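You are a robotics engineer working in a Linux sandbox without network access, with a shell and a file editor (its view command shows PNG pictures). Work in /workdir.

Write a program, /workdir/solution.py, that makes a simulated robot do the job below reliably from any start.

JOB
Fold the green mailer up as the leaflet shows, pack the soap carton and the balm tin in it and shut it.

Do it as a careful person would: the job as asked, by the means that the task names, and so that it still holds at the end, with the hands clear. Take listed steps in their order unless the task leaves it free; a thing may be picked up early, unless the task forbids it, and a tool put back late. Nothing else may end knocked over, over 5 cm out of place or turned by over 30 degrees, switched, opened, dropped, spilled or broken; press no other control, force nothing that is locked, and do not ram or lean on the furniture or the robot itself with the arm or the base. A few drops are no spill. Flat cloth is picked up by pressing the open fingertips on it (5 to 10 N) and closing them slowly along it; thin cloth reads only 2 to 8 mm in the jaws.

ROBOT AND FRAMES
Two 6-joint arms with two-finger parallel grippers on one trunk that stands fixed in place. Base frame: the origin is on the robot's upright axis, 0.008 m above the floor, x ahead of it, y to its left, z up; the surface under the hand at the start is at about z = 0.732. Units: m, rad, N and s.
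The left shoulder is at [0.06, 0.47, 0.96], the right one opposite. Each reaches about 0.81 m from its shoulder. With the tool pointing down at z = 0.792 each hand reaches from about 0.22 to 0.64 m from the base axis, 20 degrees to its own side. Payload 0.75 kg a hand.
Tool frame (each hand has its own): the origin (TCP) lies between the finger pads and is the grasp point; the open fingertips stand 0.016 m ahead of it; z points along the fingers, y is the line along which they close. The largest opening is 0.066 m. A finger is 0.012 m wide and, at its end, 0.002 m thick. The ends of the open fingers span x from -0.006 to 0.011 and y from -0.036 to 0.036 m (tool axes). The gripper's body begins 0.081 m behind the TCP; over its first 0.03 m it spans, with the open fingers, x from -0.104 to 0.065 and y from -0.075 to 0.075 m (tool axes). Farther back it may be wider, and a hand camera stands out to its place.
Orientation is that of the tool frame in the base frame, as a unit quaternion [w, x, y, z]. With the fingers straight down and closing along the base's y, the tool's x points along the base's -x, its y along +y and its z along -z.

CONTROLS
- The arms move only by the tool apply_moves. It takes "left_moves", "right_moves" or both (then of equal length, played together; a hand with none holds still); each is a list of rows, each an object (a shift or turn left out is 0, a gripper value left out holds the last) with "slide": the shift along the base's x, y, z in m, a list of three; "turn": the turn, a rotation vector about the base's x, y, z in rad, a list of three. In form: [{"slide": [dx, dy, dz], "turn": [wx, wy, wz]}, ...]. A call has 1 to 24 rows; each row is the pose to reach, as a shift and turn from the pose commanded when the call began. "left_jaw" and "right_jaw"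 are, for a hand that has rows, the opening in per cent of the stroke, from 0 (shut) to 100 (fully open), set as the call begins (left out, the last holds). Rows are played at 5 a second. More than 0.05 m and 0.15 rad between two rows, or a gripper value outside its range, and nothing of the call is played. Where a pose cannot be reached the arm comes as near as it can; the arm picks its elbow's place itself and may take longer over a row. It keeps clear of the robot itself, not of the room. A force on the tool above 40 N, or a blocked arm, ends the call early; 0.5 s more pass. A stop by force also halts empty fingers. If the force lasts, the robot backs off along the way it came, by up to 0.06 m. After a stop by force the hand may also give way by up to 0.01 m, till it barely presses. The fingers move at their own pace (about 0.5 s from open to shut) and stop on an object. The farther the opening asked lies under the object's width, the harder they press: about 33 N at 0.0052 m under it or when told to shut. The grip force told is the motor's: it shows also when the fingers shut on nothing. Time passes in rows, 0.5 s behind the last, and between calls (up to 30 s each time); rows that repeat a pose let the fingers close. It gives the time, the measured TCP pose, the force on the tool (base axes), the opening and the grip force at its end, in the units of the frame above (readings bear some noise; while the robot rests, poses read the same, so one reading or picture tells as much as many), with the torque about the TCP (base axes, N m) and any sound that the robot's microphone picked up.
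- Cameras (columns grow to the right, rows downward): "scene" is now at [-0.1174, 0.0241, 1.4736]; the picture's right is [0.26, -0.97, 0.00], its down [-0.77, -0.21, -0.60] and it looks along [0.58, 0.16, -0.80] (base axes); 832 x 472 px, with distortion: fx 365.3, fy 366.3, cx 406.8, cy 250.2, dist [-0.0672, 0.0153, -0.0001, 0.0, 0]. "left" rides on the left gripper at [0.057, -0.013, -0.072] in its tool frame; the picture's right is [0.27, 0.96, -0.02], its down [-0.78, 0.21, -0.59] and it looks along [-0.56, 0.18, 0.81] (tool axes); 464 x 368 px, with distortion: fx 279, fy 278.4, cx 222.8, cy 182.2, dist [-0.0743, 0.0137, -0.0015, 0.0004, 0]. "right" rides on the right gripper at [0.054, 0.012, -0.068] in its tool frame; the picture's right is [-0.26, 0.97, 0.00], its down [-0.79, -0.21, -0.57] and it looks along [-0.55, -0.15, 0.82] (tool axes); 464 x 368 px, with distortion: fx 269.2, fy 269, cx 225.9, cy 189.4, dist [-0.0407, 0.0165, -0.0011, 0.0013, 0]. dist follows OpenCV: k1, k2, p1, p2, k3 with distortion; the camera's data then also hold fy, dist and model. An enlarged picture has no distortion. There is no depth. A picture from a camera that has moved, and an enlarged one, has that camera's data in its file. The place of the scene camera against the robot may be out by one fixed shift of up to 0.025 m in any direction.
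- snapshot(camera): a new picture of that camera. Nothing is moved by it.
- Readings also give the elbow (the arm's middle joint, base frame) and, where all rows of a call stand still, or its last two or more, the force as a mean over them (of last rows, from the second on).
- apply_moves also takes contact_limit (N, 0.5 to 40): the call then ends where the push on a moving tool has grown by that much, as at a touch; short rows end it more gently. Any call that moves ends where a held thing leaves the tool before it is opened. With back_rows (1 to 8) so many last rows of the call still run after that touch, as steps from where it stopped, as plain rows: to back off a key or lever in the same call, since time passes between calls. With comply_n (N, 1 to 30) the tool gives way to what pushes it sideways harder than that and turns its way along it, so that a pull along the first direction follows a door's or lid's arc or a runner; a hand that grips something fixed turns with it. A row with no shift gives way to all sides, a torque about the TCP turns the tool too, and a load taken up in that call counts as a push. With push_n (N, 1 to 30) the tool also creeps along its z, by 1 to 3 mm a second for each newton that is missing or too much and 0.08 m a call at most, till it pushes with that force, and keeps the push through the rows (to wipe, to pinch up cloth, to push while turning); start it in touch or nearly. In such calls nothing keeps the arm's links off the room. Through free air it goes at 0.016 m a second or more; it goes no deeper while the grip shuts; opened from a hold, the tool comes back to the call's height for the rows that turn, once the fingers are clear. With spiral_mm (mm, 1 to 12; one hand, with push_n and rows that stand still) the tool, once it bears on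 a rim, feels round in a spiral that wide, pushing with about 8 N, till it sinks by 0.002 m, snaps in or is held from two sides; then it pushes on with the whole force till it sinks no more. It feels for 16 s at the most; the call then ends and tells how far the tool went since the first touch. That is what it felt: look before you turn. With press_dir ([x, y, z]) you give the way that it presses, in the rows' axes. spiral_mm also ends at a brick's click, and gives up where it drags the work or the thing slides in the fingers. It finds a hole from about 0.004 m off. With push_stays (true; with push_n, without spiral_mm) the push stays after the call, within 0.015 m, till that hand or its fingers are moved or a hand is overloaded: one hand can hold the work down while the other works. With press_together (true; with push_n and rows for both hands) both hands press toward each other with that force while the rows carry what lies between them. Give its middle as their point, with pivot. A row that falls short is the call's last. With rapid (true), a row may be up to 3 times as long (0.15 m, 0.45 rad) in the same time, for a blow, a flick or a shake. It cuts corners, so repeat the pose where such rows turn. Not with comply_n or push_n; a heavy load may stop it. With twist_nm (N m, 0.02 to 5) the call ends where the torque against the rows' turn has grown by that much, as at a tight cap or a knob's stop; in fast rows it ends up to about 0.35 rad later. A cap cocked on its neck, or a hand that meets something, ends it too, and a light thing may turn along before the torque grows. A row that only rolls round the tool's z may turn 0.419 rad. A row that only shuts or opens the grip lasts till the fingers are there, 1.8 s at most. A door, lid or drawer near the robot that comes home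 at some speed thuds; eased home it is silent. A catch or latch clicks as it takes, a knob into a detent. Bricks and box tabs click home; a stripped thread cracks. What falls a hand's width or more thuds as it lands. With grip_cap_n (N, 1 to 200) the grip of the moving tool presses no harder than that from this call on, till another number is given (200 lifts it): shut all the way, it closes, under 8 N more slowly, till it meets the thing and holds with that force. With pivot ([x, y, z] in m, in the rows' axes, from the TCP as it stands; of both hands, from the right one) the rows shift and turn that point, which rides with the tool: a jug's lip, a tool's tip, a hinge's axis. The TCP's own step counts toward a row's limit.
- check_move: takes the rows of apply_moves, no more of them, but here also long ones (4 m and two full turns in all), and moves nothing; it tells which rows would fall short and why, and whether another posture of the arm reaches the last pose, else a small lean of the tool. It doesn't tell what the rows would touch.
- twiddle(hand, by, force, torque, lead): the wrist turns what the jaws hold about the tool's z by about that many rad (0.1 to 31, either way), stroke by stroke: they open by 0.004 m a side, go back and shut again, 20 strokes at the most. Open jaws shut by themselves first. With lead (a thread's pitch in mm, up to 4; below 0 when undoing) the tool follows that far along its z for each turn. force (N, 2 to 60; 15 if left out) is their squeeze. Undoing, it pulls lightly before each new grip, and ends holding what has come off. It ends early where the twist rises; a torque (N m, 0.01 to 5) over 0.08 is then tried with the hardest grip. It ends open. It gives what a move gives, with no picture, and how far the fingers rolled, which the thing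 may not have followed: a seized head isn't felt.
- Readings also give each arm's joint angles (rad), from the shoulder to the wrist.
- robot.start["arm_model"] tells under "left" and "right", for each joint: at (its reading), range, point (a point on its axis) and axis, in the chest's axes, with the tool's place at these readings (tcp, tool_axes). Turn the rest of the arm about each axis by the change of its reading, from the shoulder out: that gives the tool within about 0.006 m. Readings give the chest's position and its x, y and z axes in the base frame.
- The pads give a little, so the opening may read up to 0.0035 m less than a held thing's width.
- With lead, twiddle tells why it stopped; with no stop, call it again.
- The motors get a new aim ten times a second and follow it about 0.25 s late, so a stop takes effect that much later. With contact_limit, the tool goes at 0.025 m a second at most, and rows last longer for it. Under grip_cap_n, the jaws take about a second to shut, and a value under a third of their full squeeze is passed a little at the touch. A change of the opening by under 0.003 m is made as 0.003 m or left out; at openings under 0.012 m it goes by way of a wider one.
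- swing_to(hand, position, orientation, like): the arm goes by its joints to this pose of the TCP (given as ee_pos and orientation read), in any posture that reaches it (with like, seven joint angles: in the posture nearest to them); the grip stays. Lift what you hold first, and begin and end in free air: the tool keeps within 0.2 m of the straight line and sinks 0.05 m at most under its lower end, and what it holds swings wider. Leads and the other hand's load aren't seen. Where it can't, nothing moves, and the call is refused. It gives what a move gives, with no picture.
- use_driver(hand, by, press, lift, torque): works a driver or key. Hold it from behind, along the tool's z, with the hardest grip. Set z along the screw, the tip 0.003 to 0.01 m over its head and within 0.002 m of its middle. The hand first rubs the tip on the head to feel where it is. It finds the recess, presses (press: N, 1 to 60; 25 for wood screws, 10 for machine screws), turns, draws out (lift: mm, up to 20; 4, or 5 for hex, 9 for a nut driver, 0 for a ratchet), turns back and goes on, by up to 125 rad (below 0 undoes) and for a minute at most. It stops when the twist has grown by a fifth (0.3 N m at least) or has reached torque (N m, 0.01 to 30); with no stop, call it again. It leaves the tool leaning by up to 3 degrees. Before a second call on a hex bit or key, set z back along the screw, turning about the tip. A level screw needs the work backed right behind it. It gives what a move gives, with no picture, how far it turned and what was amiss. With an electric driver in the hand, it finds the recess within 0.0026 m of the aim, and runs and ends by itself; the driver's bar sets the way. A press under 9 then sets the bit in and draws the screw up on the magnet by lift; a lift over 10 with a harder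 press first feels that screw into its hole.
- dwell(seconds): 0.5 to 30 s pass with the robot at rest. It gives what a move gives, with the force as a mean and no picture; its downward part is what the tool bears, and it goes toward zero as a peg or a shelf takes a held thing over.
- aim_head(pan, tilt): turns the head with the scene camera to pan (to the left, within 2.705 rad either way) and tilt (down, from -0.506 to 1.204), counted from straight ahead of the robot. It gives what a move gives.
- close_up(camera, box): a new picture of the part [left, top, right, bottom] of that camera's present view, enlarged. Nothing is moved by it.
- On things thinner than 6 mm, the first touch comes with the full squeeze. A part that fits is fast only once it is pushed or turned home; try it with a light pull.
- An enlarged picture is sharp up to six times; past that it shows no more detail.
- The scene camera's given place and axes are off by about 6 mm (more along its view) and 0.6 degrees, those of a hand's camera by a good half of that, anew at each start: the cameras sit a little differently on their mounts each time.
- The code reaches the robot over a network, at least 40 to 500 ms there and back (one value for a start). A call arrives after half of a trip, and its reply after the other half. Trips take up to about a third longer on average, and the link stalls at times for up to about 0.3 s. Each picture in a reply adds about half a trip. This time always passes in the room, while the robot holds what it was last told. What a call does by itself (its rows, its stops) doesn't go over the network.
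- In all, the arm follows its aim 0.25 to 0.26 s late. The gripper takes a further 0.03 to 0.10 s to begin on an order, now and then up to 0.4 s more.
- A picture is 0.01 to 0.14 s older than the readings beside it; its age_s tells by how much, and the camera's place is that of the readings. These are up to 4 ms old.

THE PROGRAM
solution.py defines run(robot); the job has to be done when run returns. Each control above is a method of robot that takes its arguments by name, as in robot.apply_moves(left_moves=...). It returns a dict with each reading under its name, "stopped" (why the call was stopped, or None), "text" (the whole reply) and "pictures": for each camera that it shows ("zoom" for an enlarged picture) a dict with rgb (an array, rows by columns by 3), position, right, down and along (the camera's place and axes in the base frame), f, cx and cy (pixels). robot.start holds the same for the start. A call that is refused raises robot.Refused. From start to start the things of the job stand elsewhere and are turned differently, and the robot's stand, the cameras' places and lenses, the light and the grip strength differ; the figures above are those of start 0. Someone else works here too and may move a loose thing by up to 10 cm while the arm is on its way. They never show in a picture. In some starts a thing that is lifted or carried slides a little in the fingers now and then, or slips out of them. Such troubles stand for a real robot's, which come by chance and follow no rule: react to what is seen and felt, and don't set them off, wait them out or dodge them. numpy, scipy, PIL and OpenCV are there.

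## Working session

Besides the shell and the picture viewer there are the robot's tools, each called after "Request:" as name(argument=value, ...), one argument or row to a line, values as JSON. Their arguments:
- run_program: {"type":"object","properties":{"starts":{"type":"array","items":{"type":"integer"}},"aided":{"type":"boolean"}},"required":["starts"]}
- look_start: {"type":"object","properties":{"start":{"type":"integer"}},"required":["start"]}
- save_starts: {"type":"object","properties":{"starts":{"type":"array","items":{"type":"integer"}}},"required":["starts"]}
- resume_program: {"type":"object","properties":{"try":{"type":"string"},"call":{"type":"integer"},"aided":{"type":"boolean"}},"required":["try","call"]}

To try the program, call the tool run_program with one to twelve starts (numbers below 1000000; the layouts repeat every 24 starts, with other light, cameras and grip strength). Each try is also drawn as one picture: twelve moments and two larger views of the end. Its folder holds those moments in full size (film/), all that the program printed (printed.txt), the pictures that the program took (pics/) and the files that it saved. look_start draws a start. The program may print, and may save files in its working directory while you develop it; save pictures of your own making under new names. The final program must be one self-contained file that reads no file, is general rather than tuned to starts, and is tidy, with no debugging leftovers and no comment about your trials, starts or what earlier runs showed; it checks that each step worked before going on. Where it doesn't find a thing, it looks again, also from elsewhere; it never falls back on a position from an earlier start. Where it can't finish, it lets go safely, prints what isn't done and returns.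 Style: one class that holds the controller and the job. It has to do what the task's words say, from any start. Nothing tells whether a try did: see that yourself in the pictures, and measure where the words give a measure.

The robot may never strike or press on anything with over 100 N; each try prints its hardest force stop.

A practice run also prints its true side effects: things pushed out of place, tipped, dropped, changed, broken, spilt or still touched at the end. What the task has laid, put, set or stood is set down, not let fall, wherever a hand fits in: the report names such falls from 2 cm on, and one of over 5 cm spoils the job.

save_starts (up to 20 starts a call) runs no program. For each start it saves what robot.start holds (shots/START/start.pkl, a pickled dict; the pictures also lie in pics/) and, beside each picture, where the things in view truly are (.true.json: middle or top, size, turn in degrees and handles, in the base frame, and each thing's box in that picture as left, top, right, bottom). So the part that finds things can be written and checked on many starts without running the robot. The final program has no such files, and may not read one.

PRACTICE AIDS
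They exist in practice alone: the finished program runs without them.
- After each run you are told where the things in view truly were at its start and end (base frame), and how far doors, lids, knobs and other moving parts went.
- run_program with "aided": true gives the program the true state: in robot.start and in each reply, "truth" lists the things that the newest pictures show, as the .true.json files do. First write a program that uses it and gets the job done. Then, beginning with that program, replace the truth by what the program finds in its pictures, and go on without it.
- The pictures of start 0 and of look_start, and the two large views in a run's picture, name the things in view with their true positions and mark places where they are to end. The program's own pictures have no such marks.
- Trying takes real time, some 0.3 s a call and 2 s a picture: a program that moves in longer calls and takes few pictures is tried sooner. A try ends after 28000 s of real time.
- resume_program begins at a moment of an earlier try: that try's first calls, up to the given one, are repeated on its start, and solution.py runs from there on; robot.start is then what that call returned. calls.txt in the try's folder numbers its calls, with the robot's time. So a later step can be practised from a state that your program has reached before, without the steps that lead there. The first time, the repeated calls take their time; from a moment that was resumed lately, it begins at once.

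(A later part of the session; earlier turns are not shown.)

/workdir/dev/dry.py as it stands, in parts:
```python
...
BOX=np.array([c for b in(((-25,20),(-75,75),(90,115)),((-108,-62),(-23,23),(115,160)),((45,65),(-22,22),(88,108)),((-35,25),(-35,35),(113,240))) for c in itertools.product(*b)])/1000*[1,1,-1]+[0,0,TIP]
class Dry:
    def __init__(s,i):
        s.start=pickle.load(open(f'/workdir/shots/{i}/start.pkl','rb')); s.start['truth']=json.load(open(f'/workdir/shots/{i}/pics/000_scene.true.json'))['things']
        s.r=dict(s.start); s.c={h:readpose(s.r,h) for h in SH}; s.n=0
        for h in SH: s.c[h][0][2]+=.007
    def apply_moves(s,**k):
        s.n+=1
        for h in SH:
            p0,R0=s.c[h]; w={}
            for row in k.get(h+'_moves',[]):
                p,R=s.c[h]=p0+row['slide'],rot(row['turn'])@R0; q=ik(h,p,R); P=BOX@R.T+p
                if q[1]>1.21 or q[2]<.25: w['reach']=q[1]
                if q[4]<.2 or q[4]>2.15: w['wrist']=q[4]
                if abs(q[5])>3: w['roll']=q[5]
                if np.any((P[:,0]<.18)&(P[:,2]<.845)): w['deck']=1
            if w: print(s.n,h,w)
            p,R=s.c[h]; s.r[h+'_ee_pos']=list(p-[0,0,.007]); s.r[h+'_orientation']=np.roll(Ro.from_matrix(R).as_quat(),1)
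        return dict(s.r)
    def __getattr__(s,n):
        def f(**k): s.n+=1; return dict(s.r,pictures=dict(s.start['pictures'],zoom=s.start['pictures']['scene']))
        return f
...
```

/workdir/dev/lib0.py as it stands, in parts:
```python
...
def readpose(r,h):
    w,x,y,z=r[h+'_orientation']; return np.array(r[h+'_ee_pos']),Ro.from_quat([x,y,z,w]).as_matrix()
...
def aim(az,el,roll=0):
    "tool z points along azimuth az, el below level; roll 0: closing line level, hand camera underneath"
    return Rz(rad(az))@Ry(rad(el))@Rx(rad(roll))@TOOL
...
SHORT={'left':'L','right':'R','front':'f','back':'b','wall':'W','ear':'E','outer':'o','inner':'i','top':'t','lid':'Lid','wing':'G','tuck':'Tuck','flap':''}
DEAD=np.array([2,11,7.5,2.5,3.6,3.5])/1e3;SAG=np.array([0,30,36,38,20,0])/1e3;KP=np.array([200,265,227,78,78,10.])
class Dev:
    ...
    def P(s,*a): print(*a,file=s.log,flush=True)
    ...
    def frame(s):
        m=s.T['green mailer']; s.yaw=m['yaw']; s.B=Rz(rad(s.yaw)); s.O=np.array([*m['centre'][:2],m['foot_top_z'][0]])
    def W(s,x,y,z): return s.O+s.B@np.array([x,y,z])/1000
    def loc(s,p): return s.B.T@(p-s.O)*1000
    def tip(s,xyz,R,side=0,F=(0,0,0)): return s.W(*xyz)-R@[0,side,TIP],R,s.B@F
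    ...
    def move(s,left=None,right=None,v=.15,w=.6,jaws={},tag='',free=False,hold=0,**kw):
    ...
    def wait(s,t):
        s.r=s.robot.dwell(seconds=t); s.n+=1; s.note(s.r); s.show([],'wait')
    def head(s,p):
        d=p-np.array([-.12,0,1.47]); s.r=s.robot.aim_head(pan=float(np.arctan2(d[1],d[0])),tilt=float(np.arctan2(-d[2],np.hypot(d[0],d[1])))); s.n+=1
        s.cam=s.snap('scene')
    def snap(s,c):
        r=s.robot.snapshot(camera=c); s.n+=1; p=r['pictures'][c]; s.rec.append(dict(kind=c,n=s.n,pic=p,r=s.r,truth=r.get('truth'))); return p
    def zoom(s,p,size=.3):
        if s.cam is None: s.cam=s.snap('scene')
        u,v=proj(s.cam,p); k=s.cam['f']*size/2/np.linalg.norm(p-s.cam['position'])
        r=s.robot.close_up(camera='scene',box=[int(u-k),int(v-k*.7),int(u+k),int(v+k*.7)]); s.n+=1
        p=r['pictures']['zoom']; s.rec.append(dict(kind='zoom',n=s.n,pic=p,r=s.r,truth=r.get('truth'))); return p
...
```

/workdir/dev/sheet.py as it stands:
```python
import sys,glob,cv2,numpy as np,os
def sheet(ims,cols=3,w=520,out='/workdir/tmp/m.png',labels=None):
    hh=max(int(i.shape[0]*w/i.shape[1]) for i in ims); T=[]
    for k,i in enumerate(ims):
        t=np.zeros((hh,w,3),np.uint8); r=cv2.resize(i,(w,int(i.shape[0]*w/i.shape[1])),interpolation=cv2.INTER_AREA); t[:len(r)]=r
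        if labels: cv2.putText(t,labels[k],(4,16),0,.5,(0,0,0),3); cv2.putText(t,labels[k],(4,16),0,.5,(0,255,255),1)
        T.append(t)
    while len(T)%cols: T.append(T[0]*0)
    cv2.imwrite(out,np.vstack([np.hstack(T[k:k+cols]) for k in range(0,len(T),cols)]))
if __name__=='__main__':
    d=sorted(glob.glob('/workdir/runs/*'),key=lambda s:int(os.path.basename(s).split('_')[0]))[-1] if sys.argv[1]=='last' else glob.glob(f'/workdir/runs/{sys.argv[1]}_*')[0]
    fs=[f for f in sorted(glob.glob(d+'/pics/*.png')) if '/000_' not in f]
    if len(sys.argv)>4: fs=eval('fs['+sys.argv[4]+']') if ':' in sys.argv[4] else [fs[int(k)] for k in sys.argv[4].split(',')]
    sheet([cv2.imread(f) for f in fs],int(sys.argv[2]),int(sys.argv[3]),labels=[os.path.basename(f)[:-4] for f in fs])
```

View /workdir/start0/pics/000_scene.png

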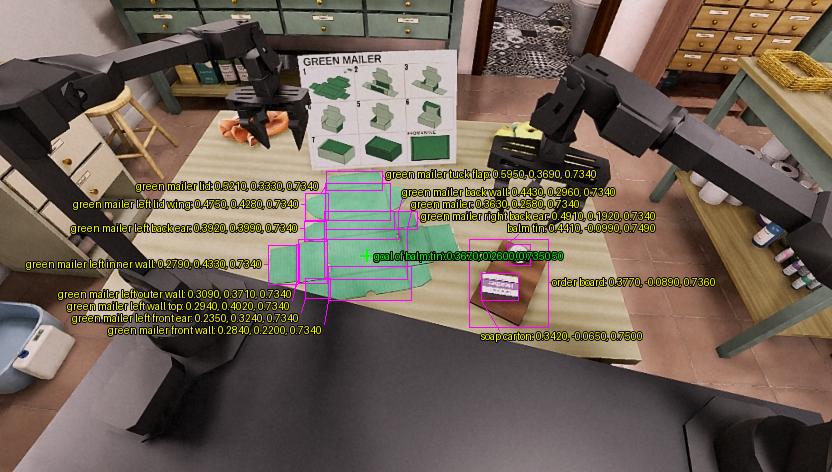

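```bash
cd /workdir; cut -c1-150 runs/014_start11/log.txt | sed -n 1,60p; ls runs/014_start11 runs/014_start11/film
```

```text
3  l -122,83,104 e1,-1,-3 F9,12,-3 w66 r 94,84,100 e-1,0,0 F11,-7,2 w40 M0,0,1,0,0 
4  l -123,83,26 e0,-1,-1 F2,3,5 w66 r 94,85,19 e-1,1,-1 F-1,2,5 w40 M0,0,1,0,0 
5  l -123,83,8 e0,-1,3 F1,0,13 w66 r 98,81,2 e3,-3,-1 F2,0,19 w39 M-1,0,1,0,0 
z0 0.43501016128155706
6  l -121,85,9 e-1,1,1 F-3,-4,-4 w66 M-1,0,1,0,0 
    [-154.7   84.6    1.7]
7  l -118,86,8 e-2,2,0 F-7,-10,7 w66 M-1,0,1,0,0 
    [-151.5   85.8    0.6]
8  l -117,86,7 e-4,2,0 F-11,-11,7 w66 M-1,0,1,0,0 
    [-150.4   86.1    0.4]
9  l -112,88,8 e-4,4,0 F-9,-9,7 w66 M-1,0,1,0,0 
    [-145.6   87.7    0.5]
10  l -111,88,8 e-6,4,0 F-10,-9,6 w66 M-1,0,1,0,0 
    [-144.    88.3    0.8]
11  l -110,89,8 e-9,5,0 F-14,-11,10 w66 M-1,0,1,-1,0 
    [-143.8   88.5    0.7]
13  l -111,89,8 e-10,5,-4 F-5,-1,-7 w66 M-1,0,1,-1,0 
14  l -110,89,12 e-10,5,-6 F-5,0,-9 w66 M-1,0,1,0,0 LbE=5
15  l -108,88,21 e-13,4,-6 F-6,-1,-8 w66 M-1,0,1,0,0 LbE=16
16  l -106,90,29 e-17,6,-7 F-7,2,-5 w66 M-1,1,1,-1,0 LbE=25
17  l -103,94,33 e-24,10,-4 F-22,-12,8 w66 M-2,3,1,-1,0 LbE=30
19  l -109,91,12 e-13,6,-4 F-5,2,6 w66 M0,1,1,-1,0 LbE=5
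20 to70 l -96,97,42 e-26,13,-5 F-19,-12,9 w66 M-1,4,1,-2,0 LbE=42
21  l -107,95,22 e-13,11,-1 F-4,4,7 w66 M0,4,1,-2,0 LbE=16
22 to90 l -62,98,61 e-5,14,12 F-7,-2,14 w66 M-2,7,1,-3,0 LbE=85
23  l -103,95,31 e-12,10,1 F-4,4,8 w66 M1,5,1,-1,0 LbE=26
24 to110 l -41,90,51 e2,6,4 F0,1,4 w66 M1,5,1,-2,0 LbE=112
25  l -83,84,36 e-1,-1,-4 F10,13,-6 w66 M1,5,1,-2,0 LbE=56
26 to110 l -46,87,48 e-3,2,1 F-12,-11,4 w66 M1,5,1,-2,0 LbE=107
27  l -85,85,37 e-3,1,-3 F10,12,-6 w66 M1,5,1,-2,0 LbE=58
28 to125 l -40,96,49 e-7,11,7 F-20,-14,12 w66 M-1,6,1,-2,0 LbE=113
29 wait M-1,6,1,-2,0 LbE=113
30  l -77,84,40 e0,-1,-4 F10,12,-6 w66 M-1,6,1,-2,0 LbE=66
31 to140 l -38,103,49 e-12,18,14 F-26,-15,20 w66 M-1,12,1,-4,0 LbE=114
32  l -72,86,43 e-1,2,-4 F11,12,-6 w66 M-1,12,1,-3,0 LbE=69
33 wait M-1,12,1,-3,0 LbE=69
34  l -108,85,93 e-1,0,-3 F8,11,-5 w66 M-1,12,1,-3,0 LbE=67
35  l -120,186,114 e-2,1,0 F-5,-15,0 w66 r 98,184,100 e3,-1,0 F13,-12,0 w40 M0,0,1,0,0 LbE=67
36  l -118,185,32 e0,0,-2 F0,1,4 w66 r 96,186,19 e1,1,-1 F-2,1,3 w40 M0,0,1,0,0 LbE=67
37  l -119,185,16 e-1,0,4 F-3,-6,11 w66 r 98,184,3 e3,-1,0 F8,-5,19 w39 M0,0,1,0,0 LbE=67
z0 1.676478800279213
38  l -115,185,18 e1,0,2 F-2,-5,-4 w66 M0,0,1,0,0 LbE=67
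    [-146.1  184.9    3.6]
39  l -111,184,19 e1,-1,3 F-4,-11,5 w66 M0,0,1,0,0 LbE=67
    [-141.6  183.7    4.5]
40  l -107,184,18 e1,-1,2 F-6,-15,4 w66 M0,0,1,0,0 LbE=67
    [-138.4  184.4    3.7]
41  l -105,185,17 e-1,0,2 F-9,-15,4 w66 M0,0,1,0,0 LbE=67
    [-136.   185.6    3.6]
42  l -105,187,16 e-5,2,0 F-9,-17,5 w66 M0,0,1,0,0 LbE=67
    [-135.7  187.4    1.9]
43  l -105,188,15 e-8,3,-1 F-11,-18,6 w66 M-1,0,1,0,0 LbE=67
    [-135.8  188.1    1.5]
45  l -105,190,18 e-9,5,-1 F-7,-9,-4 w66 M-2,1,2,-1,0 LLidG=2 LbE=67
46  l -105,190,19 e-10,5,-6 F-1,5,-8 w66 M-2,1,2,-1,0 LLidG=3 LbE=67
47  l -104,190,27 e-13,5,-8 F-4,-1,-8 w66 M-2,1,4,-1,2 LLidG=6 LbE=67 RLidG=2 RbE=2 RoW=2
48  l -104,191,34 e-20,6,-10 F-5,0,-9 w66 M-2,1,5,-1,2 LLidG=10 LbE=67 RLidG=2 RbE=2 RoW=2
49  l -80,187,43 e-6,2,-2 F-5,-12,1 w66 M-6,3,1,-2,0 LLidG=3 LbE=67 RbE=1
51  l -106,187,113 e0,0,-2 F0,2,-7 w66 M0,0,1,0,0 LLidG=3 LbE=67 RbE=1
runs/014_start11:
calls.txt
film
film.png
log.txt
pics
printed.txt
rec.pkl
solution.py

runs/014_start11/film:
00_0s.png
01_2s.png
02_14s.png
03_20s.png
04_25s.png
05_31s.png
06_50s.png
07_55s.png
08_76s.png
09_82s.png
10_93s.png
11_95s.png
```

```bash
cd /workdir; sed -i 's/KP=np.array(\[200,265,227,78,78,10.\])/KP=np.array([200,265,250,120,170,20.])/' dev/lib0.py
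cat > dev/e5.py <<'E'
def tipat(d,h,side=0):
    p,R=readpose(d.r,h); return d.loc(p+R@[0,side,TIP])
def job(d):
    d.head(d.W(0,0,0))
    RR=aim(d.yaw+180,85,0)
    y,hinge,edge,e=84,-90,-144,70
    RL=aim(d.yaw,e,-90); z0=0; L=lambda x,z,F=(0,0,0):d.tip((x,y,z+z0),RL,.034,F)
    d.move(left=L(edge-12,100),right=d.tip((60,y,100),RR),jaws={'left':100,'right':100},free=True)
    d.move(left=L(edge-12,20),right=d.tip((60,y,20),RR),free=True)
    d.move(left=L(edge-12,-2),right=d.tip((60,y,3),RR,F=(0,0,-8)),v=.03)
    z0=tipat(d,'left',.034)[2]; d.P('z0',z0)
    d.move(left=[L(edge,-.7),L(edge+2,-.7,(15,0,0))],v=.03); d.P('   ',tipat(d,'left',.034).round(1))
    c,s=lambda a:np.cos(rad(a)),lambda a:np.sin(rad(a))
    arc=lambda a,r,f=0:L(hinge-r*c(a),r*s(a)+1,(f*c(a),0,-f*s(a)))
    d.move(left=[arc(a,52,12) for a in(8,15,25,35,45)],v=.04)
    d.move(left=arc(45,75),v=.05)
    d.move(left=[L(edge-20,4),L(edge+4,4)],v=.08)
    at=5
    for a,t in((30,0),(45,0),(60,0),(75,0),(90,0),(90,0),(90,10),(110,0),(110,0),(110,3),(110,10),(110,30),(110,60)):
        d.move(left=[arc(b,38) for b in np.linspace(at+10,a,5)],v=.1,tag=f'to{a}')
        for k in range(0,t,30): d.wait(min(t,30))
        at=max(5,a-85)
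        d.move(left=[arc(b,45) for b in np.linspace(a,at,3)]+[arc(at,60)],v=.1)
    d.wait(30)
E
cat dev/lib0.py dev/e5.py > solution.py; python3 dev/dry.py 11
```

```text
(no output)
```

Request:
run_program(
  starts=[11],
  aided=true,
)

```text
start 11: the program ran to its end; ended at 213 s after 42 calls; force stops 0; side effects: order box back is still touched; picture: runs/015_start11/film.png
truly, at the start (base frame, m): green mailer middle [0.275, 0.033, 0.744], turned -94.0 degrees; soap carton middle [0.365, -0.319, 0.761], turned -160.0 degrees; green mailer inside top [0.279, 0.033, 0.746], turned -94.0 degrees; balm tin middle [0.283, -0.321, 0.761], turned -10.0 degrees; green mailer back wall middle [0.363, 0.027, 0.744], turned to -0.0 degrees (shut 90.0, open 0.0); green mailer right outer wall middle [0.265, -0.091, 0.744], turned to -0.0 degrees (shut 90.0, open 0.0); green mailer right back ear middle [0.352, -0.088, 0.744], turned to 0.0 degrees (shut 90.0, open 0.0); green mailer front wall middle [0.187, 0.04, 0.744], turned to 0.0 degrees (shut 90.0, open 0.0); green mailer right wall top middle [0.262, -0.126, 0.744], turned to 0.0 degrees (shut 90.0, open 0.0); green mailer left outer wall middle [0.284, 0.158, 0.744], turned to -0.0 degrees (shut 90.0, open 0.0); green mailer right inner wall middle [0.26, -0.16, 0.744], turned to 0.0 degrees (shut 90.0, open 0.0); green mailer lid middle [0.449, 0.02, 0.744], turned to -0.0 degrees (shut 90.0, open 0.0); green mailer left back ear middle [0.37, 0.141, 0.744], turned to 0.0 degrees (shut 90.0, open 0.0); green mailer right lid wing middle [0.441, -0.085, 0.744], turned to 0.0 degrees (shut 90.0, open 0.0); green mailer left front ear middle [0.197, 0.154, 0.744], turned to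 -0.0 degrees (shut 90.0, open 0.0); green mailer left wall top middle [0.287, 0.193, 0.744], turned to 0.0 degrees (shut 90.0, open 0.0)
truly, at the end (base frame, m): green mailer middle [0.285, 0.03, 0.744], turned -96.0 degrees; soap carton middle [0.365, -0.319, 0.761], turned -160.0 degrees; green mailer inside top [0.289, 0.03, 0.746], turned -96.0 degrees; balm tin middle [0.283, -0.321, 0.761], turned -10.0 degrees; green mailer left back ear middle [0.382, 0.127, 0.764], turned to 50.2 degrees (shut 90.0, open 0.0); green mailer right back ear middle [0.36, -0.093, 0.744], turned to 0.3 degrees (shut 90.0, open 0.0); green mailer back wall middle [0.373, 0.022, 0.744], turned to -0.0 degrees (shut 90.0, open 0.0); green mailer left outer wall middle [0.298, 0.155, 0.744], turned to 0.0 degrees (shut 90.0, open 0.0); green mailer left wall top middle [0.302, 0.189, 0.744], turned to -0.0 degrees (shut 90.0, open 0.0); green mailer right lid wing middle [0.449, -0.092, 0.745], turned to 0.2 degrees (shut 90.0, open 0.0); green mailer right outer wall middle [0.273, -0.094, 0.744], turned to 0.0 degrees (shut 90.0, open 0.0); green mailer left inner wall middle [0.305, 0.224, 0.744], turned to -0.0 degrees (shut 90.0, open 0.0); green mailer lid middle [0.459, 0.013, 0.744], turned to 0.2 degrees (shut 90.0, open 0.0); green mailer left lid wing middle [0.47, 0.117, 0.744], turned to 0.0 degrees (shut 90.0, open 0.0); green mailer right wall top middle [0.269, -0.129, 0.744], turned to -0.0 degrees (shut 90.0, open 0.0); green mailer right inner wall middle [0.266, -0.163, 0.744], turned to -0.0 degrees (shut 90.0, open 0.0)
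truly, parts that move: green mailer back wall turns from 90 (shut) to 0 (open) degrees: -0 at the start, -0.2 to -0 on the way, -0 at the end; green mailer right outer wall turns from 90 (shut) to 0 (open) degrees: -0 at the start, -0 to -0 on the way, 0 at the end; green mailer right back ear turns from 90 (shut) to 0 (open) degrees: 0 at the start, 0 to 0.3 on the way, 0.3 at the end; green mailer front wall turns from 90 (shut) to 0 (open) degrees: 0 at the start, 0 to 0 on the way, 0 at the end; green mailer right wall top turns from 90 (shut) to 0 (open) degrees: 0 at the start, 0 to 0 on the way, -0 at the end; green mailer left outer wall turns from 90 (shut) to 0 (open) degrees: -0 at the start, -0 to 0.1 on the way, 0 at the end; green mailer right inner wall turns from 90 (shut) to 0 (open) degrees: 0 at the start, 0 to 0 on the way, -0 at the end; green mailer lid turns from 90 (shut) to 0 (open) degrees: -0 at the start, -0 to 0.2 on the way, 0.2 at the end
```

```bash
cd /workdir; cut -c1-130 runs/015_start11/log.txt
```

```text
3  l -124,84,108 e0,0,-3 F8,12,-3 w66 r 60,84,100 e0,0,0 F13,-8,1 w66 M0,0,1,0,0 
4  l -125,81,30 e-1,-3,-2 F-2,-1,5 w66 r 58,85,19 e-2,1,-1 F-1,1,5 w66 M0,0,1,0,0 
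5  l -126,81,13 e-2,-3,3 F-5,-6,16 w66 r 62,82,3 e2,-2,0 F3,-1,18 w65 M-1,0,1,0,0 
z0 0.9039106916514105
6  l -111,86,13 e-1,2,1 F-14,-10,5 w66 M-1,0,1,-1,0 
    [-142.9   85.9    1.4]
7  l -101,86,44 e-7,2,-7 F-6,-1,-5 w66 M-1,1,1,-1,0 LbE=36
8  l -111,84,65 e0,0,-1 F7,10,-6 w66 M-1,1,1,-1,0 LbE=14
9  l -108,83,17 e0,-1,0 F-7,-9,4 w66 M-1,1,1,-1,0 LbE=13
10 to30 l -94,87,31 e-3,3,-2 F-2,1,-10 w66 M-2,1,1,-1,0 LbE=39
11  l -117,85,15 e1,1,-3 F6,11,-6 w66 M-2,1,1,-1,0 LbE=17
12 to45 l -88,85,38 e-3,1,-3 F-1,0,-10 w66 M-2,1,1,-1,0 LbE=50
13  l -117,85,18 e1,1,-1 F7,11,-7 w66 M-2,1,1,-1,0 LbE=23
14 to60 l -78,86,44 e-1,2,-3 F0,0,-10 w66 M-2,1,1,-1,0 LbE=62
15  l -119,84,18 e-1,0,-1 F8,10,-7 w66 M-2,1,1,-1,0 LbE=29
16 to75 l -70,85,49 e-2,1,-1 F-10,-10,1 w66 M-2,1,1,-1,0 LbE=76
17  l -117,85,18 e1,1,-1 F8,11,-7 w66 M-2,1,1,-1,0 LbE=37
18 to90 l -66,88,51 e-8,4,0 F-15,-12,2 w65 M-2,1,1,-1,0 LbE=84
19  l -118,85,15 e0,1,-4 F7,12,-6 w66 M-2,1,1,-1,0 LbE=41
20 to90 l -65,86,49 e-7,2,-2 F-17,-14,2 w65 M-2,1,1,-1,0 LbE=85
21  l -118,85,18 e0,1,-1 F8,11,-8 w66 M-2,1,1,-1,0 LbE=44
22 to90 l -65,86,50 e-7,2,-2 F-15,-13,3 w65 M-2,2,1,-1,0 LbE=85
23 wait M-2,2,1,-1,0 LbE=84
24  l -117,85,16 e1,1,-3 F8,11,-7 w66 M-2,2,1,-1,0 LbE=48
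25 to110 l -63,95,47 e-18,11,-2 F-22,-14,5 w64 M-2,4,1,-1,0 LbE=87
26  l -114,85,37 e-2,1,-2 F8,10,-7 w66 M-1,4,1,-1,0 LbE=49
27 to110 l -61,96,47 e-16,12,-3 F-24,-15,5 w64 M0,6,1,-2,0 LbE=87
28  l -111,84,36 e1,0,-3 F7,9,-8 w66 M0,7,1,-2,0 LbE=49
29 to110 l -60,95,47 e-15,11,-2 F-23,-15,5 w64 M0,8,1,-2,0 LbE=87
30 wait M0,9,1,-2,0 LbE=87
31  l -112,85,37 e0,1,-2 F7,10,-7 w66 M0,8,1,-2,0 LbE=50
32 to110 l -60,91,47 e-15,7,-3 F-22,-14,5 w64 M0,8,1,-2,0 LbE=87
33 wait M0,9,1,-2,0 LbE=87
34  l -111,85,37 e1,1,-2 F7,9,-7 w66 M1,9,1,-2,0 LbE=50
35 to110 l -59,93,47 e-14,9,-3 F-24,-15,5 w64 M1,9,1,-2,0 LbE=87
36 wait M1,9,1,-2,0 LbE=87
37  l -113,84,38 e0,0,-1 F6,9,-7 w66 M1,9,1,-2,0 LbE=50
38 to110 l -59,93,46 e-14,9,-3 F-23,-15,6 w65 M1,10,1,-2,0 LbE=87
39 wait M1,10,1,-2,0 LbE=87
40 wait M1,11,1,-2,0 LbE=87
41  l -111,85,38 e2,1,-1 F7,9,-8 w66 M2,10,1,-2,0 LbE=50
42 wait M2,10,1,-2,0 LbE=50
```

```bash
cd /workdir; python3 - <<'E'
s=open('dev/dry.py').read()
s=s.replace("class Dry:","""PARTS=np.array([((-25,20),(-75,75),(90,115)),((-108,-62),(-23,23),(115,160)),((45,65),(-22,22),(88,108)),((-62,25),(-35,35),(113,240)),((-25,27),(-60,60),(50,90)),((-12,15),(-48,48),(0,50))])/1000.
PARTS[:,2]=TIP-PARTS[:,2,::-1]
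PTS=np.vstack([list(itertools.product(*[np.linspace(a,b,max(2,int((b-a)/.012))) for a,b in B])) for B in PARTS])
def gap(a,b):
    P=(PTS@a[1].T+a[0]-b[0])@b[1]
    return min(np.linalg.norm(P-np.clip(P,B[:,0],B[:,1]),axis=1).min() for B in PARTS)
class Dry:""")
s=s.replace("        return dict(s.r)\n    def __getattr__","        g=gap(*s.c.values())\n        if g<.025: print(s.n,'hands',round(g*1000))\n        return dict(s.r)\n    def __getattr__")
open('dev/dry.py','w').write(s)
E
python3 dev/dry.py 11 | head -8
cat > dev/e6.py <<'E'
def tipat(d,h,side=0):
    p,R=readpose(d.r,h); return d.loc(p+R@[0,side,TIP])
def job(d):
    d.head(d.W(0,0,0))
    RR=aim(d.yaw+200,55,0)
    x,hinge,edge,e=40,-56.5,-120,76
    RL=aim(d.yaw+90,e,-90); z0=0; L=lambda y,z,F=(0,0,0):d.tip((x,y,z+z0),RL,.034,F)
    d.move(left=L(edge-12,100),right=d.tip((70,90,100),RR),jaws={'left':100,'right':0},free=True)
    d.move(left=L(edge-12,20),right=d.tip((70,90,20),RR),free=True)
    d.move(left=L(edge-12,-2),right=d.tip((70,90,6),RR,F=(0,0,-8)),v=.03)
    z0=tipat(d,'left',.034)[2]; d.P('z0',z0)
    d.move(left=[L(edge,-.7),L(edge+2,-.7,(0,15,0))],v=.03); d.P('   ',tipat(d,'left',.034).round(1))
    c,s=lambda a:np.cos(rad(a)),lambda a:np.sin(rad(a))
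    arc=lambda a,r,f=0:L(hinge-r*c(a),r*s(a)+1,(0,f*c(a),-f*s(a)))
    d.move(left=[arc(a,61.5,12) for a in(8,15,25,35,45,55,65)],v=.04)
    d.move(left=arc(65,85),v=.05)
    d.zoom(d.W(0,-50,0))
    x=-30
    d.move(left=[L(edge-20,60),L(edge-20,6)],right=[d.tip((70,90,20),RR),d.tip((75,35,20),RR),d.tip((75,35,6),RR,F=(0,0,-8))],v=.08)
    d.move(left=L(edge+4,6),v=.08)
    at=5
    for a,t in((60,0),(90,0),(110,0),(120,0),(130,0),(140,0),(150,0),(150,3),(150,10),(160,0),(170,0),(170,10)):
        d.move(left=[arc(b,45) for b in np.linspace(at+10,a,8)],v=.1,tag=f'to{a}')
        if t: d.wait(t); d.zoom(d.W(0,-50,0))
        at=max(5,a/2-35)
        d.move(left=[arc(b,48) for b in np.linspace(a,at,6)],v=.1)
    d.wait(30)
E
cat dev/lib0.py dev/e6.py > solution.py; echo; python3 dev/dry.py 1
```

```text
6 hands 20
7 hands 12
10 hands 14
12 hands 6
14 hands 0
16 hands 0
18 hands 0
20 hands 0

4 right {'wrist': np.float64(0.1998517247461755)}
5 right {'wrist': np.float64(0.1900012807101522)}
10 right {'wrist': np.float64(0.11110153861801157)}
```

```bash
cd /workdir; sed -i 's/RR=aim(d.yaw+200,55,0)/RR=aim(d.yaw+215,66,0)/' dev/e6.py; cat dev/lib0.py dev/e6.py > solution.py; python3 dev/dry.py 1
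```

```text
14 hands 15
16 hands 8
18 hands 9
20 hands 4
22 hands 0
24 hands 3
26 hands 3
30 hands 3
34 hands 8
36 hands 15
38 hands 15
```

```bash
cd /workdir; sed -i 's/RR=aim(d.yaw+215,66,0)/RR=aim(d.yaw+180,50,0)/; s/x=-30/x=-60/' dev/e6.py; cat dev/lib0.py dev/e6.py > solution.py; python3 dev/dry.py 1; python3 - <<'E'
import sys; sys.path.insert(0,'/workdir/dev')
from lib0 import *
print(aim(0,76,-90).round(2))
E
```

```text
3 right {'wrist': np.float64(0.1281415033055965)}
4 right {'wrist': np.float64(0.13977603600331884)}
5 right {'wrist': np.float64(0.16806529241697335)}
10 right {'wrist': np.float64(0.1993516857363715)}
[[-0.   -0.97  0.24]
 [-1.    0.    0.  ]
 [-0.   -0.24 -0.97]]
```

```bash
cd /workdir; sed -i 's/RR=aim(d.yaw+180,50,0)/RR=aim(d.yaw+215,48,0)/' dev/e6.py; cat dev/lib0.py dev/e6.py > solution.py; python3 dev/dry.py 1
```

```text
(no output)
```

Request:
run_program(
  starts=[1],
  aided=true,
)

```text
start 1: the program ran to its end; ended at 124 s after 42 calls; force stops 0; side effects: order box is still touched; picture: runs/016_start1/film.png
truly, at the start (base frame, m): green mailer middle [0.377, 0.041, 0.738], turned -134.0 degrees; soap carton middle [0.357, -0.359, 0.754], turned -40.0 degrees; green mailer inside top [0.38, 0.038, 0.74], turned -134.0 degrees; balm tin middle [0.383, -0.293, 0.753], turned 168.0 degrees; order board middle [0.377, -0.323, 0.741], turned -40.0 degrees; green mailer front wall middle [0.314, 0.102, 0.738], turned to 0.0 degrees (shut 90.0, open 0.0); green mailer right outer wall middle [0.29, -0.049, 0.738], turned to -0.0 degrees (shut 90.0, open 0.0); green mailer right front ear middle [0.235, 0.019, 0.738], turned to -0.0 degrees (shut 90.0, open 0.0); green mailer back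 wall middle [0.441, -0.021, 0.738], turned to -0.0 degrees (shut 90.0, open 0.0); green mailer left front ear middle [0.395, 0.184, 0.738], turned to -0.0 degrees (shut 90.0, open 0.0); green mailer left outer wall middle [0.464, 0.131, 0.738], turned to -0.0 degrees (shut 90.0, open 0.0); green mailer right wall top middle [0.266, -0.074, 0.738], turned to 0.0 degrees (shut 90.0, open 0.0); green mailer right back ear middle [0.36, -0.102, 0.738], turned to 0.0 degrees (shut 90.0, open 0.0); green mailer left back ear middle [0.52, 0.063, 0.738], turned to 0.0 degrees (shut 90.0, open 0.0); green mailer left wall top middle [0.489, 0.156, 0.738], turned to 0.0 degrees (shut 90.0, open 0.0); green mailer right inner wall middle [0.242, -0.099, 0.738], turned to 0.0 degrees (shut 90.0, open 0.0)
truly, at the end (base frame, m): green mailer middle [0.388, 0.04, 0.738], turned -135.0 degrees; soap carton middle [0.357, -0.359, 0.754], turned -40.0 degrees; green mailer inside top [0.391, 0.038, 0.74], turned -135.0 degrees; balm tin middle [0.383, -0.293, 0.753], turned 168.0 degrees; green mailer right outer wall middle [0.3, -0.048, 0.738], turned to 0.1 degrees (shut 90.0, open 0.0); green mailer right back ear middle [0.369, -0.102, 0.738], turned to 0.1 degrees (shut 90.0, open 0.0); green mailer front wall middle [0.326, 0.102, 0.738], turned to -0.0 degrees (shut 90.0, open 0.0); green mailer left front ear middle [0.408, 0.183, 0.738], turned to 0.0 degrees (shut 90.0, open 0.0); green mailer right wall top middle [0.276, -0.073, 0.738], turned to -0.0 degrees (shut 90.0, open 0.0); green mailer back wall middle [0.451, -0.022, 0.738], turned to -0.0 degrees (shut 90.0, open 0.0); green mailer left outer wall middle [0.477, 0.129, 0.738], turned to 0.0 degrees (shut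 90.0, open 0.0); green mailer right inner wall middle [0.251, -0.097, 0.738], turned to -0.0 degrees (shut 90.0, open 0.0); green mailer right front ear middle [0.246, 0.02, 0.738], turned to 0.0 degrees (shut 90.0, open 0.0); green mailer right lid wing middle [0.438, -0.158, 0.738], turned to 0.1 degrees (shut 90.0, open 0.0); green mailer left wall top middle [0.501, 0.154, 0.738], turned to -0.0 degrees (shut 90.0, open 0.0); green mailer lid middle [0.512, -0.083, 0.738], turned to 0.0 degrees (shut 90.0, open 0.0)
truly, parts that move: green mailer front wall turns from 90 (shut) to 0 (open) degrees: 0 at the start, 0 to 0 on the way, -0 at the end; green mailer right outer wall turns from 90 (shut) to 0 (open) degrees: -0 at the start, -0 to 0.2 on the way, 0.1 at the end; green mailer right front ear turns from 90 (shut) to 0 (open) degrees: -0 at the start, -0 to -0 on the way, 0 at the end; green mailer back wall turns from 90 (shut) to 0 (open) degrees: -0 at the start, -0 to 1 on the way, -0 at the end; green mailer left front ear turns from 90 (shut) to 0 (open) degrees: -0 at the start, -0 to -0 on the way, 0 at the end; green mailer left outer wall turns from 90 (shut) to 0 (open) degrees: -0 at the start, -0 to -0 on the way, 0 at the end; green mailer right wall top turns from 90 (shut) to 0 (open) degrees: 0 at the start, 0 to 0 on the way, -0 at the end; green mailer right back ear turns from 90 (shut) to 0 (open) degrees: 0 at the start, 0 to 0.1 on the way, 0.1 at the end
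```

```bash
cd /workdir; cat > dev/lg <<'E'
#!/bin/bash
d=$(ls -d /workdir/runs/* | sort -t/ -k4 -n | tail -1); cut -c1-${1:-170} $d/log.txt
E
chmod +x dev/lg; dev/lg | sed 's/ r [-0-9,]* e[-0-9,]* F[-0-9,]* w[0-9]*//'
```

```text
3  l 41,-98,104 e1,1,-4 F3,11,-3 w66 M0,0,1,0,0 
4  l 40,-98,26 e0,1,-2 F0,2,4 w66 M0,0,1,0,0 
5  l 40,-99,5 e0,0,-1 F0,3,6 w66 M-2,1,1,0,0 
z0 -3.5126089018847617
6  l 42,-78,9 e2,7,5 F-3,-16,5 w66 M-4,7,2,0,1 bW=1
    [  41.4 -110.8   -0.2]
7  l 36,-54,50 e-4,-5,-12 F-3,-10,2 w66 M-5,13,1,0,0 
8  l 40,-60,80 e0,-1,-2 F4,14,-5 w66 M-5,13,1,0,0 
10  l -61,-107,9 e-1,0,-1 F0,3,5 w66 M-6,9,1,-1,0 
11  l -60,-83,9 e0,0,-2 F0,-10,4 w66 M-6,9,1,-1,0 
12 to60 l -60,-46,44 e0,0,-1 F0,-12,4 w66 M-7,9,1,-1,0 
13  l -61,-72,9 e-1,0,-1 F0,3,4 w66 M-7,9,1,-1,0 
14 to90 l -60,-23,51 e0,0,0 F-1,-12,2 w66 M-7,9,1,-1,0 
15  l -60,-71,13 e0,0,-1 F1,3,5 w66 M-7,9,1,-1,0 
16 to110 l -60,-8,47 e0,0,-1 F0,-12,1 w66 M-7,9,1,-1,0 
17  l -60,-69,21 e0,0,-1 F-1,2,4 w66 M-7,9,1,-1,0 
18 to120 l -60,-1,44 e0,0,-1 F-1,-12,2 w66 M-7,9,1,-1,0 
19  l -60,-66,25 e0,1,-1 F0,2,4 w66 M-7,9,1,-1,0 
20 to130 l -60,5,40 e0,0,0 F0,-13,2 w66 M-7,9,1,-1,0 
21  l -61,-65,27 e-1,0,-3 F0,4,3 w66 M-7,9,1,-1,0 
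22 to140 l -59,11,35 e1,0,0 F-1,-13,3 w66 M-7,9,1,-1,0 
23  l -60,-64,31 e0,-1,-2 F0,13,-6 w66 M-7,9,1,-1,0 
24 to150 l -60,15,28 e0,0,0 F-1,-14,3 w66 M-7,9,1,-1,0 
25  l -61,-61,34 e-1,-1,-2 F1,12,-6 w66 M-7,9,1,-1,0 
26 to150 l -61,15,28 e-1,0,0 F-1,-14,3 w66 M-7,9,1,-1,0 
27 wait M-7,9,1,-1,0 
29  l -60,-60,34 e0,0,-2 F1,12,-6 w66 M-7,9,1,-1,0 
30 to150 l -61,16,28 e-1,0,0 F0,-14,3 w66 M-7,9,1,-1,0 
31 wait M-7,9,1,-1,0 
33  l -60,-60,33 e0,0,-3 F1,12,-6 w66 M-7,9,1,-1,0 
34 to160 l -60,19,22 e0,1,1 F-1,-12,4 w66 M-7,9,1,-1,0 
35  l -61,-58,37 e-1,0,-2 F-1,12,-6 w66 M-7,9,1,-1,0 
36 to170 l -61,22,14 e-1,2,0 F-1,-7,4 w66 M-7,9,1,-1,0 
37  l -61,-54,40 e-1,0,-2 F0,13,-7 w66 M-7,9,1,-1,0 
38 to170 l -60,21,14 e0,0,1 F-1,-12,4 w66 M-7,9,1,-1,0 
39 wait M-7,9,1,-1,0 
41  l -61,-55,39 e-1,-1,-3 F0,13,-5 w66 M-7,9,1,-1,0 
42 wait M-7,9,1,-1,0 
```

```bash
cd /workdir; ls runs/014_start11/pics runs/016_start1/pics | grep png; python3 - <<'E'
import cv2,glob,sys
sys.path.insert(0,'dev')
from sheet import sheet
fs=sorted(glob.glob('runs/014_start11/pics/*left.png'))[2:4]+sorted(glob.glob('runs/016_start1/pics/*zoom.png'))[:1]+sorted(glob.glob('runs/015_start11/film/*.png'))[-1:]
print(fs); sheet([cv2.imread(f) for f in fs],2,600)
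E
```

```text
000_left.png
000_right.png
000_scene.png
002_scene.png
014_left.png
021_left.png
055_left.png
062_left.png
000_left.png
000_right.png
000_scene.png
002_scene.png
011_zoom.png
036_zoom.png
042_zoom.png
053_zoom.png
['runs/014_start11/pics/021_left.png', 'runs/014_start11/pics/055_left.png', 'runs/016_start1/pics/011_zoom.png', 'runs/015_start11/film/11_213s.png']
```

View /workdir/tmp/m.png

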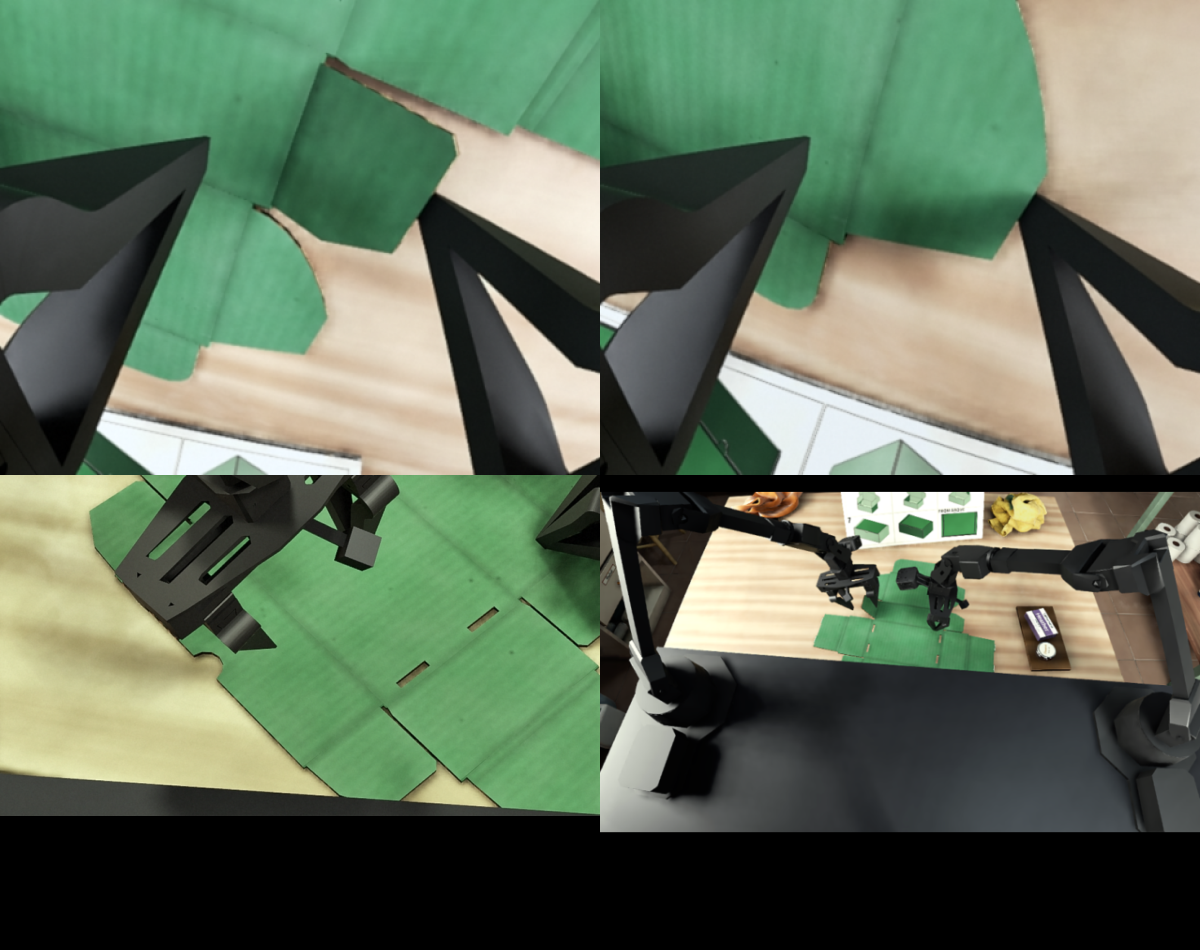

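```bash
cd /workdir; cat > dev/e6.py <<'E'
def tipat(d,h,side=0):
    p,R=readpose(d.r,h); return d.loc(p+R@[0,side,TIP])
def touch(d,h,x,y,R,side=0,z=-4):
    while 1:
        d.move(**{h:d.tip((x,y,z),R,side)},v=.04); z0=tipat(d,h,side)[2]
        if z0-z>3.5: d.P('z0',z0); return z0
        z-=4
def job(d):
    d.head(d.W(0,0,0))
    RR=aim(d.yaw+215,48,0)
    x,hinge,edge,e=40,-56.5,-120,76
    RL=aim(d.yaw+90,e,-90); z0=0; L=lambda y,z,F=(0,0,0):d.tip((x,y,z+z0),RL,.034,F)
    d.move(left=L(edge-12,100),right=d.tip((70,90,100),RR),jaws={'left':100,'right':0},free=True)
    d.move(left=L(edge-12,20),right=d.tip((70,90,20),RR),free=True)
    zr=touch(d,'right',70,90,RR); d.move(right=d.tip((70,90,zr),RR,F=(0,0,-12)))
    z0=touch(d,'left',x,edge-12,RL,.034)
    d.move(left=[L(edge-12,-.7),L(edge,-.7),L(edge+2,-.7,(0,15,0))],v=.03); d.P('   ',tipat(d,'left',.034).round(1))
    d.snap('left')
    c,s=lambda a:np.cos(rad(a)),lambda a:np.sin(rad(a))
    arc=lambda a,r,f=0:L(hinge-r*c(a),r*s(a)+1,(0,f*c(a),-f*s(a)))
    d.move(left=[arc(a,61.5,12) for a in(8,15,25,35,45,55,65)],v=.04)
    d.move(left=arc(65,85),v=.05)
    d.zoom(d.W(0,-50,0))
    if d.cur.get('fW',9)<5: return
    x=-60; d.frame()
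    d.move(left=[L(edge-20,60),L(edge-20,6)],right=[d.tip((70,90,20),RR),d.tip((75,35,20),RR),d.tip((75,35,zr),RR,F=(0,0,-10))],v=.08)
    d.move(left=L(edge+4,6),v=.08)
    at=5
    for a,t in((60,0),(90,0),(110,0),(120,0),(130,0),(140,0),(150,0),(150,3),(150,10),(160,0),(170,0),(170,10)):
        d.move(left=[arc(b,45) for b in np.linspace(at+10,a,8)],v=.1,tag=f'to{a}')
        if t: d.wait(t); d.zoom(d.W(0,-50,0))
        at=max(5,a/2-35)
        d.move(left=[arc(b,48) for b in np.linspace(a,at,6)],v=.1)
    d.wait(30)
E
cat dev/lib0.py dev/e6.py > solution.py
```

```text
(no output)
```

Request:
run_program(
  starts=[1],
  aided=true,
)

```text
start 1: the program ran to its end; ended at 18 s after 13 calls; force stops 0; side effects: order box back is still touched; picture: runs/017_start1/film.png
truly, at the start (base frame, m): green mailer middle [0.377, 0.041, 0.738], turned -134.0 degrees; soap carton middle [0.357, -0.359, 0.754], turned -40.0 degrees; green mailer inside top [0.38, 0.038, 0.74], turned -134.0 degrees; balm tin middle [0.383, -0.293, 0.753], turned 168.0 degrees; order board middle [0.377, -0.323, 0.741], turned -40.0 degrees; green mailer front wall middle [0.314, 0.102, 0.738], turned to 0.0 degrees (shut 90.0, open 0.0); green mailer right outer wall middle [0.29, -0.049, 0.738], turned to -0.0 degrees (shut 90.0, open 0.0); green mailer right front ear middle [0.235, 0.019, 0.738], turned to -0.0 degrees (shut 90.0, open 0.0); green mailer back wall middle [0.441, -0.021, 0.738], turned to -0.0 degrees (shut 90.0, open 0.0); green mailer left front ear middle [0.395, 0.184, 0.738], turned to -0.0 degrees (shut 90.0, open 0.0); green mailer left outer wall middle [0.464, 0.131, 0.738], turned to -0.0 degrees (shut 90.0, open 0.0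); green mailer right wall top middle [0.266, -0.074, 0.738], turned to 0.0 degrees (shut 90.0, open 0.0); green mailer right back ear middle [0.36, -0.102, 0.738], turned to 0.0 degrees (shut 90.0, open 0.0); green mailer left back ear middle [0.52, 0.063, 0.738], turned to 0.0 degrees (shut 90.0, open 0.0); green mailer left wall top middle [0.489, 0.156, 0.738], turned to 0.0 degrees (shut 90.0, open 0.0); green mailer right inner wall middle [0.242, -0.099, 0.738], turned to 0.0 degrees (shut 90.0, open 0.0)
truly, at the end (base frame, m): green mailer middle [0.384, 0.036, 0.738], turned -134.0 degrees; soap carton middle [0.357, -0.359, 0.754], turned -40.0 degrees; green mailer inside top [0.387, 0.033, 0.74], turned -134.0 degrees; balm tin middle [0.383, -0.293, 0.753], turned 168.0 degrees; green mailer right back ear middle [0.365, -0.107, 0.738], turned to 0.1 degrees (shut 90.0, open 0.0); green mailer back wall middle [0.447, -0.025, 0.738], turned to -0.0 degrees (shut 90.0, open 0.0); green mailer right lid wing middle [0.435, -0.161, 0.738], turned to 0.0 degrees (shut 90.0, open 0.0); green mailer lid middle [0.509, -0.086, 0.738], turned to 0.1 degrees (shut 90.0, open 0.0); green mailer front wall middle [0.321, 0.097, 0.739], turned to 1.1 degrees (shut 90.0, open 0.0); green mailer right outer wall middle [0.296, -0.053, 0.738], turned to 0.0 degrees (shut 90.0, open 0.0); green mailer right front ear middle [0.241, 0.014, 0.739], turned to -0.0 degrees (shut 90.0, open 0.0); green mailer right wall top middle [0.272, -0.078, 0.738], turned to -0.0 degrees (shut 90.0, open 0.0); green mailer right inner wall middle [0.248, -0.103, 0.738], turned to -0.0 degrees (shut 90.0, open 0.0); green mailer tuck flap middle [0.568, -0.143, 0.739], turned to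 -0.0 degrees (shut 90.0, open 0.0); green mailer left front ear middle [0.402, 0.179, 0.739], turned to -0.0 degrees (shut 90.0, open 0.0); green mailer left back ear middle [0.526, 0.058, 0.738], turned to 0.0 degrees (shut 90.0, open 0.0)
truly, parts that move: green mailer front wall turns from 90 (shut) to 0 (open) degrees: 0 at the start, 0 to 1.1 on the way, 1.1 at the end; green mailer right outer wall turns from 90 (shut) to 0 (open) degrees: -0 at the start, -0 to 0.1 on the way, 0 at the end; green mailer right front ear turns from 90 (shut) to 0 (open) degrees: -0 at the start, -0 to -0 on the way, -0 at the end; green mailer back wall turns from 90 (shut) to 0 (open) degrees: -0 at the start, -0 to 1 on the way, -0 at the end; green mailer left front ear turns from 90 (shut) to 0 (open) degrees: -0 at the start, -0 to -0 on the way, -0 at the end; green mailer left outer wall turns from 90 (shut) to 0 (open) degrees: -0 at the start, -0 to -0 on the way, 0 at the end; green mailer right wall top turns from 90 (shut) to 0 (open) degrees: 0 at the start, 0 to 0 on the way, -0 at the end; green mailer right back ear turns from 90 (shut) to 0 (open) degrees: 0 at the start, 0 to 0.1 on the way, 0.1 at the end
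```

```bash
cd /workdir; dev/lg
```

```text
3  l 41,-99,103 e1,0,-5 F4,12,-4 w66 r 70,90,100 e0,0,0 F10,-1,4 w0 M0,0,1,0,0 
4  l 40,-98,27 e0,1,-1 F0,2,4 w66 r 70,91,20 e0,1,0 F9,0,5 w0 M0,0,1,0,0 
5  r 64,90,5 e-6,0,9 F12,-1,17 w0 M-6,0,1,0,0 
z0 5.099012648812518
6  r 68,90,5 e-2,0,0 F-13,1,2 w0 M-2,1,1,0,0 
7  l 40,-100,5 e0,-1,1 F-1,-3,11 w66 M-2,1,1,0,0 
8  l 40,-100,5 e0,-1,5 F-3,-10,21 w66 M-2,1,1,0,0 
z0 -3.2000799743282515
9  l 43,-78,9 e3,7,5 F-4,-17,2 w66 M-1,8,2,0,1 
    [ 4.260e+01 -1.112e+02  1.000e-01]
11  l 38,-53,52 e-2,-4,-10 F-3,-11,1 w66 M-1,9,1,0,0 fW=1
12  l 40,-59,81 e0,0,-2 F4,13,-6 w66 M-1,9,1,0,0 fW=1
```

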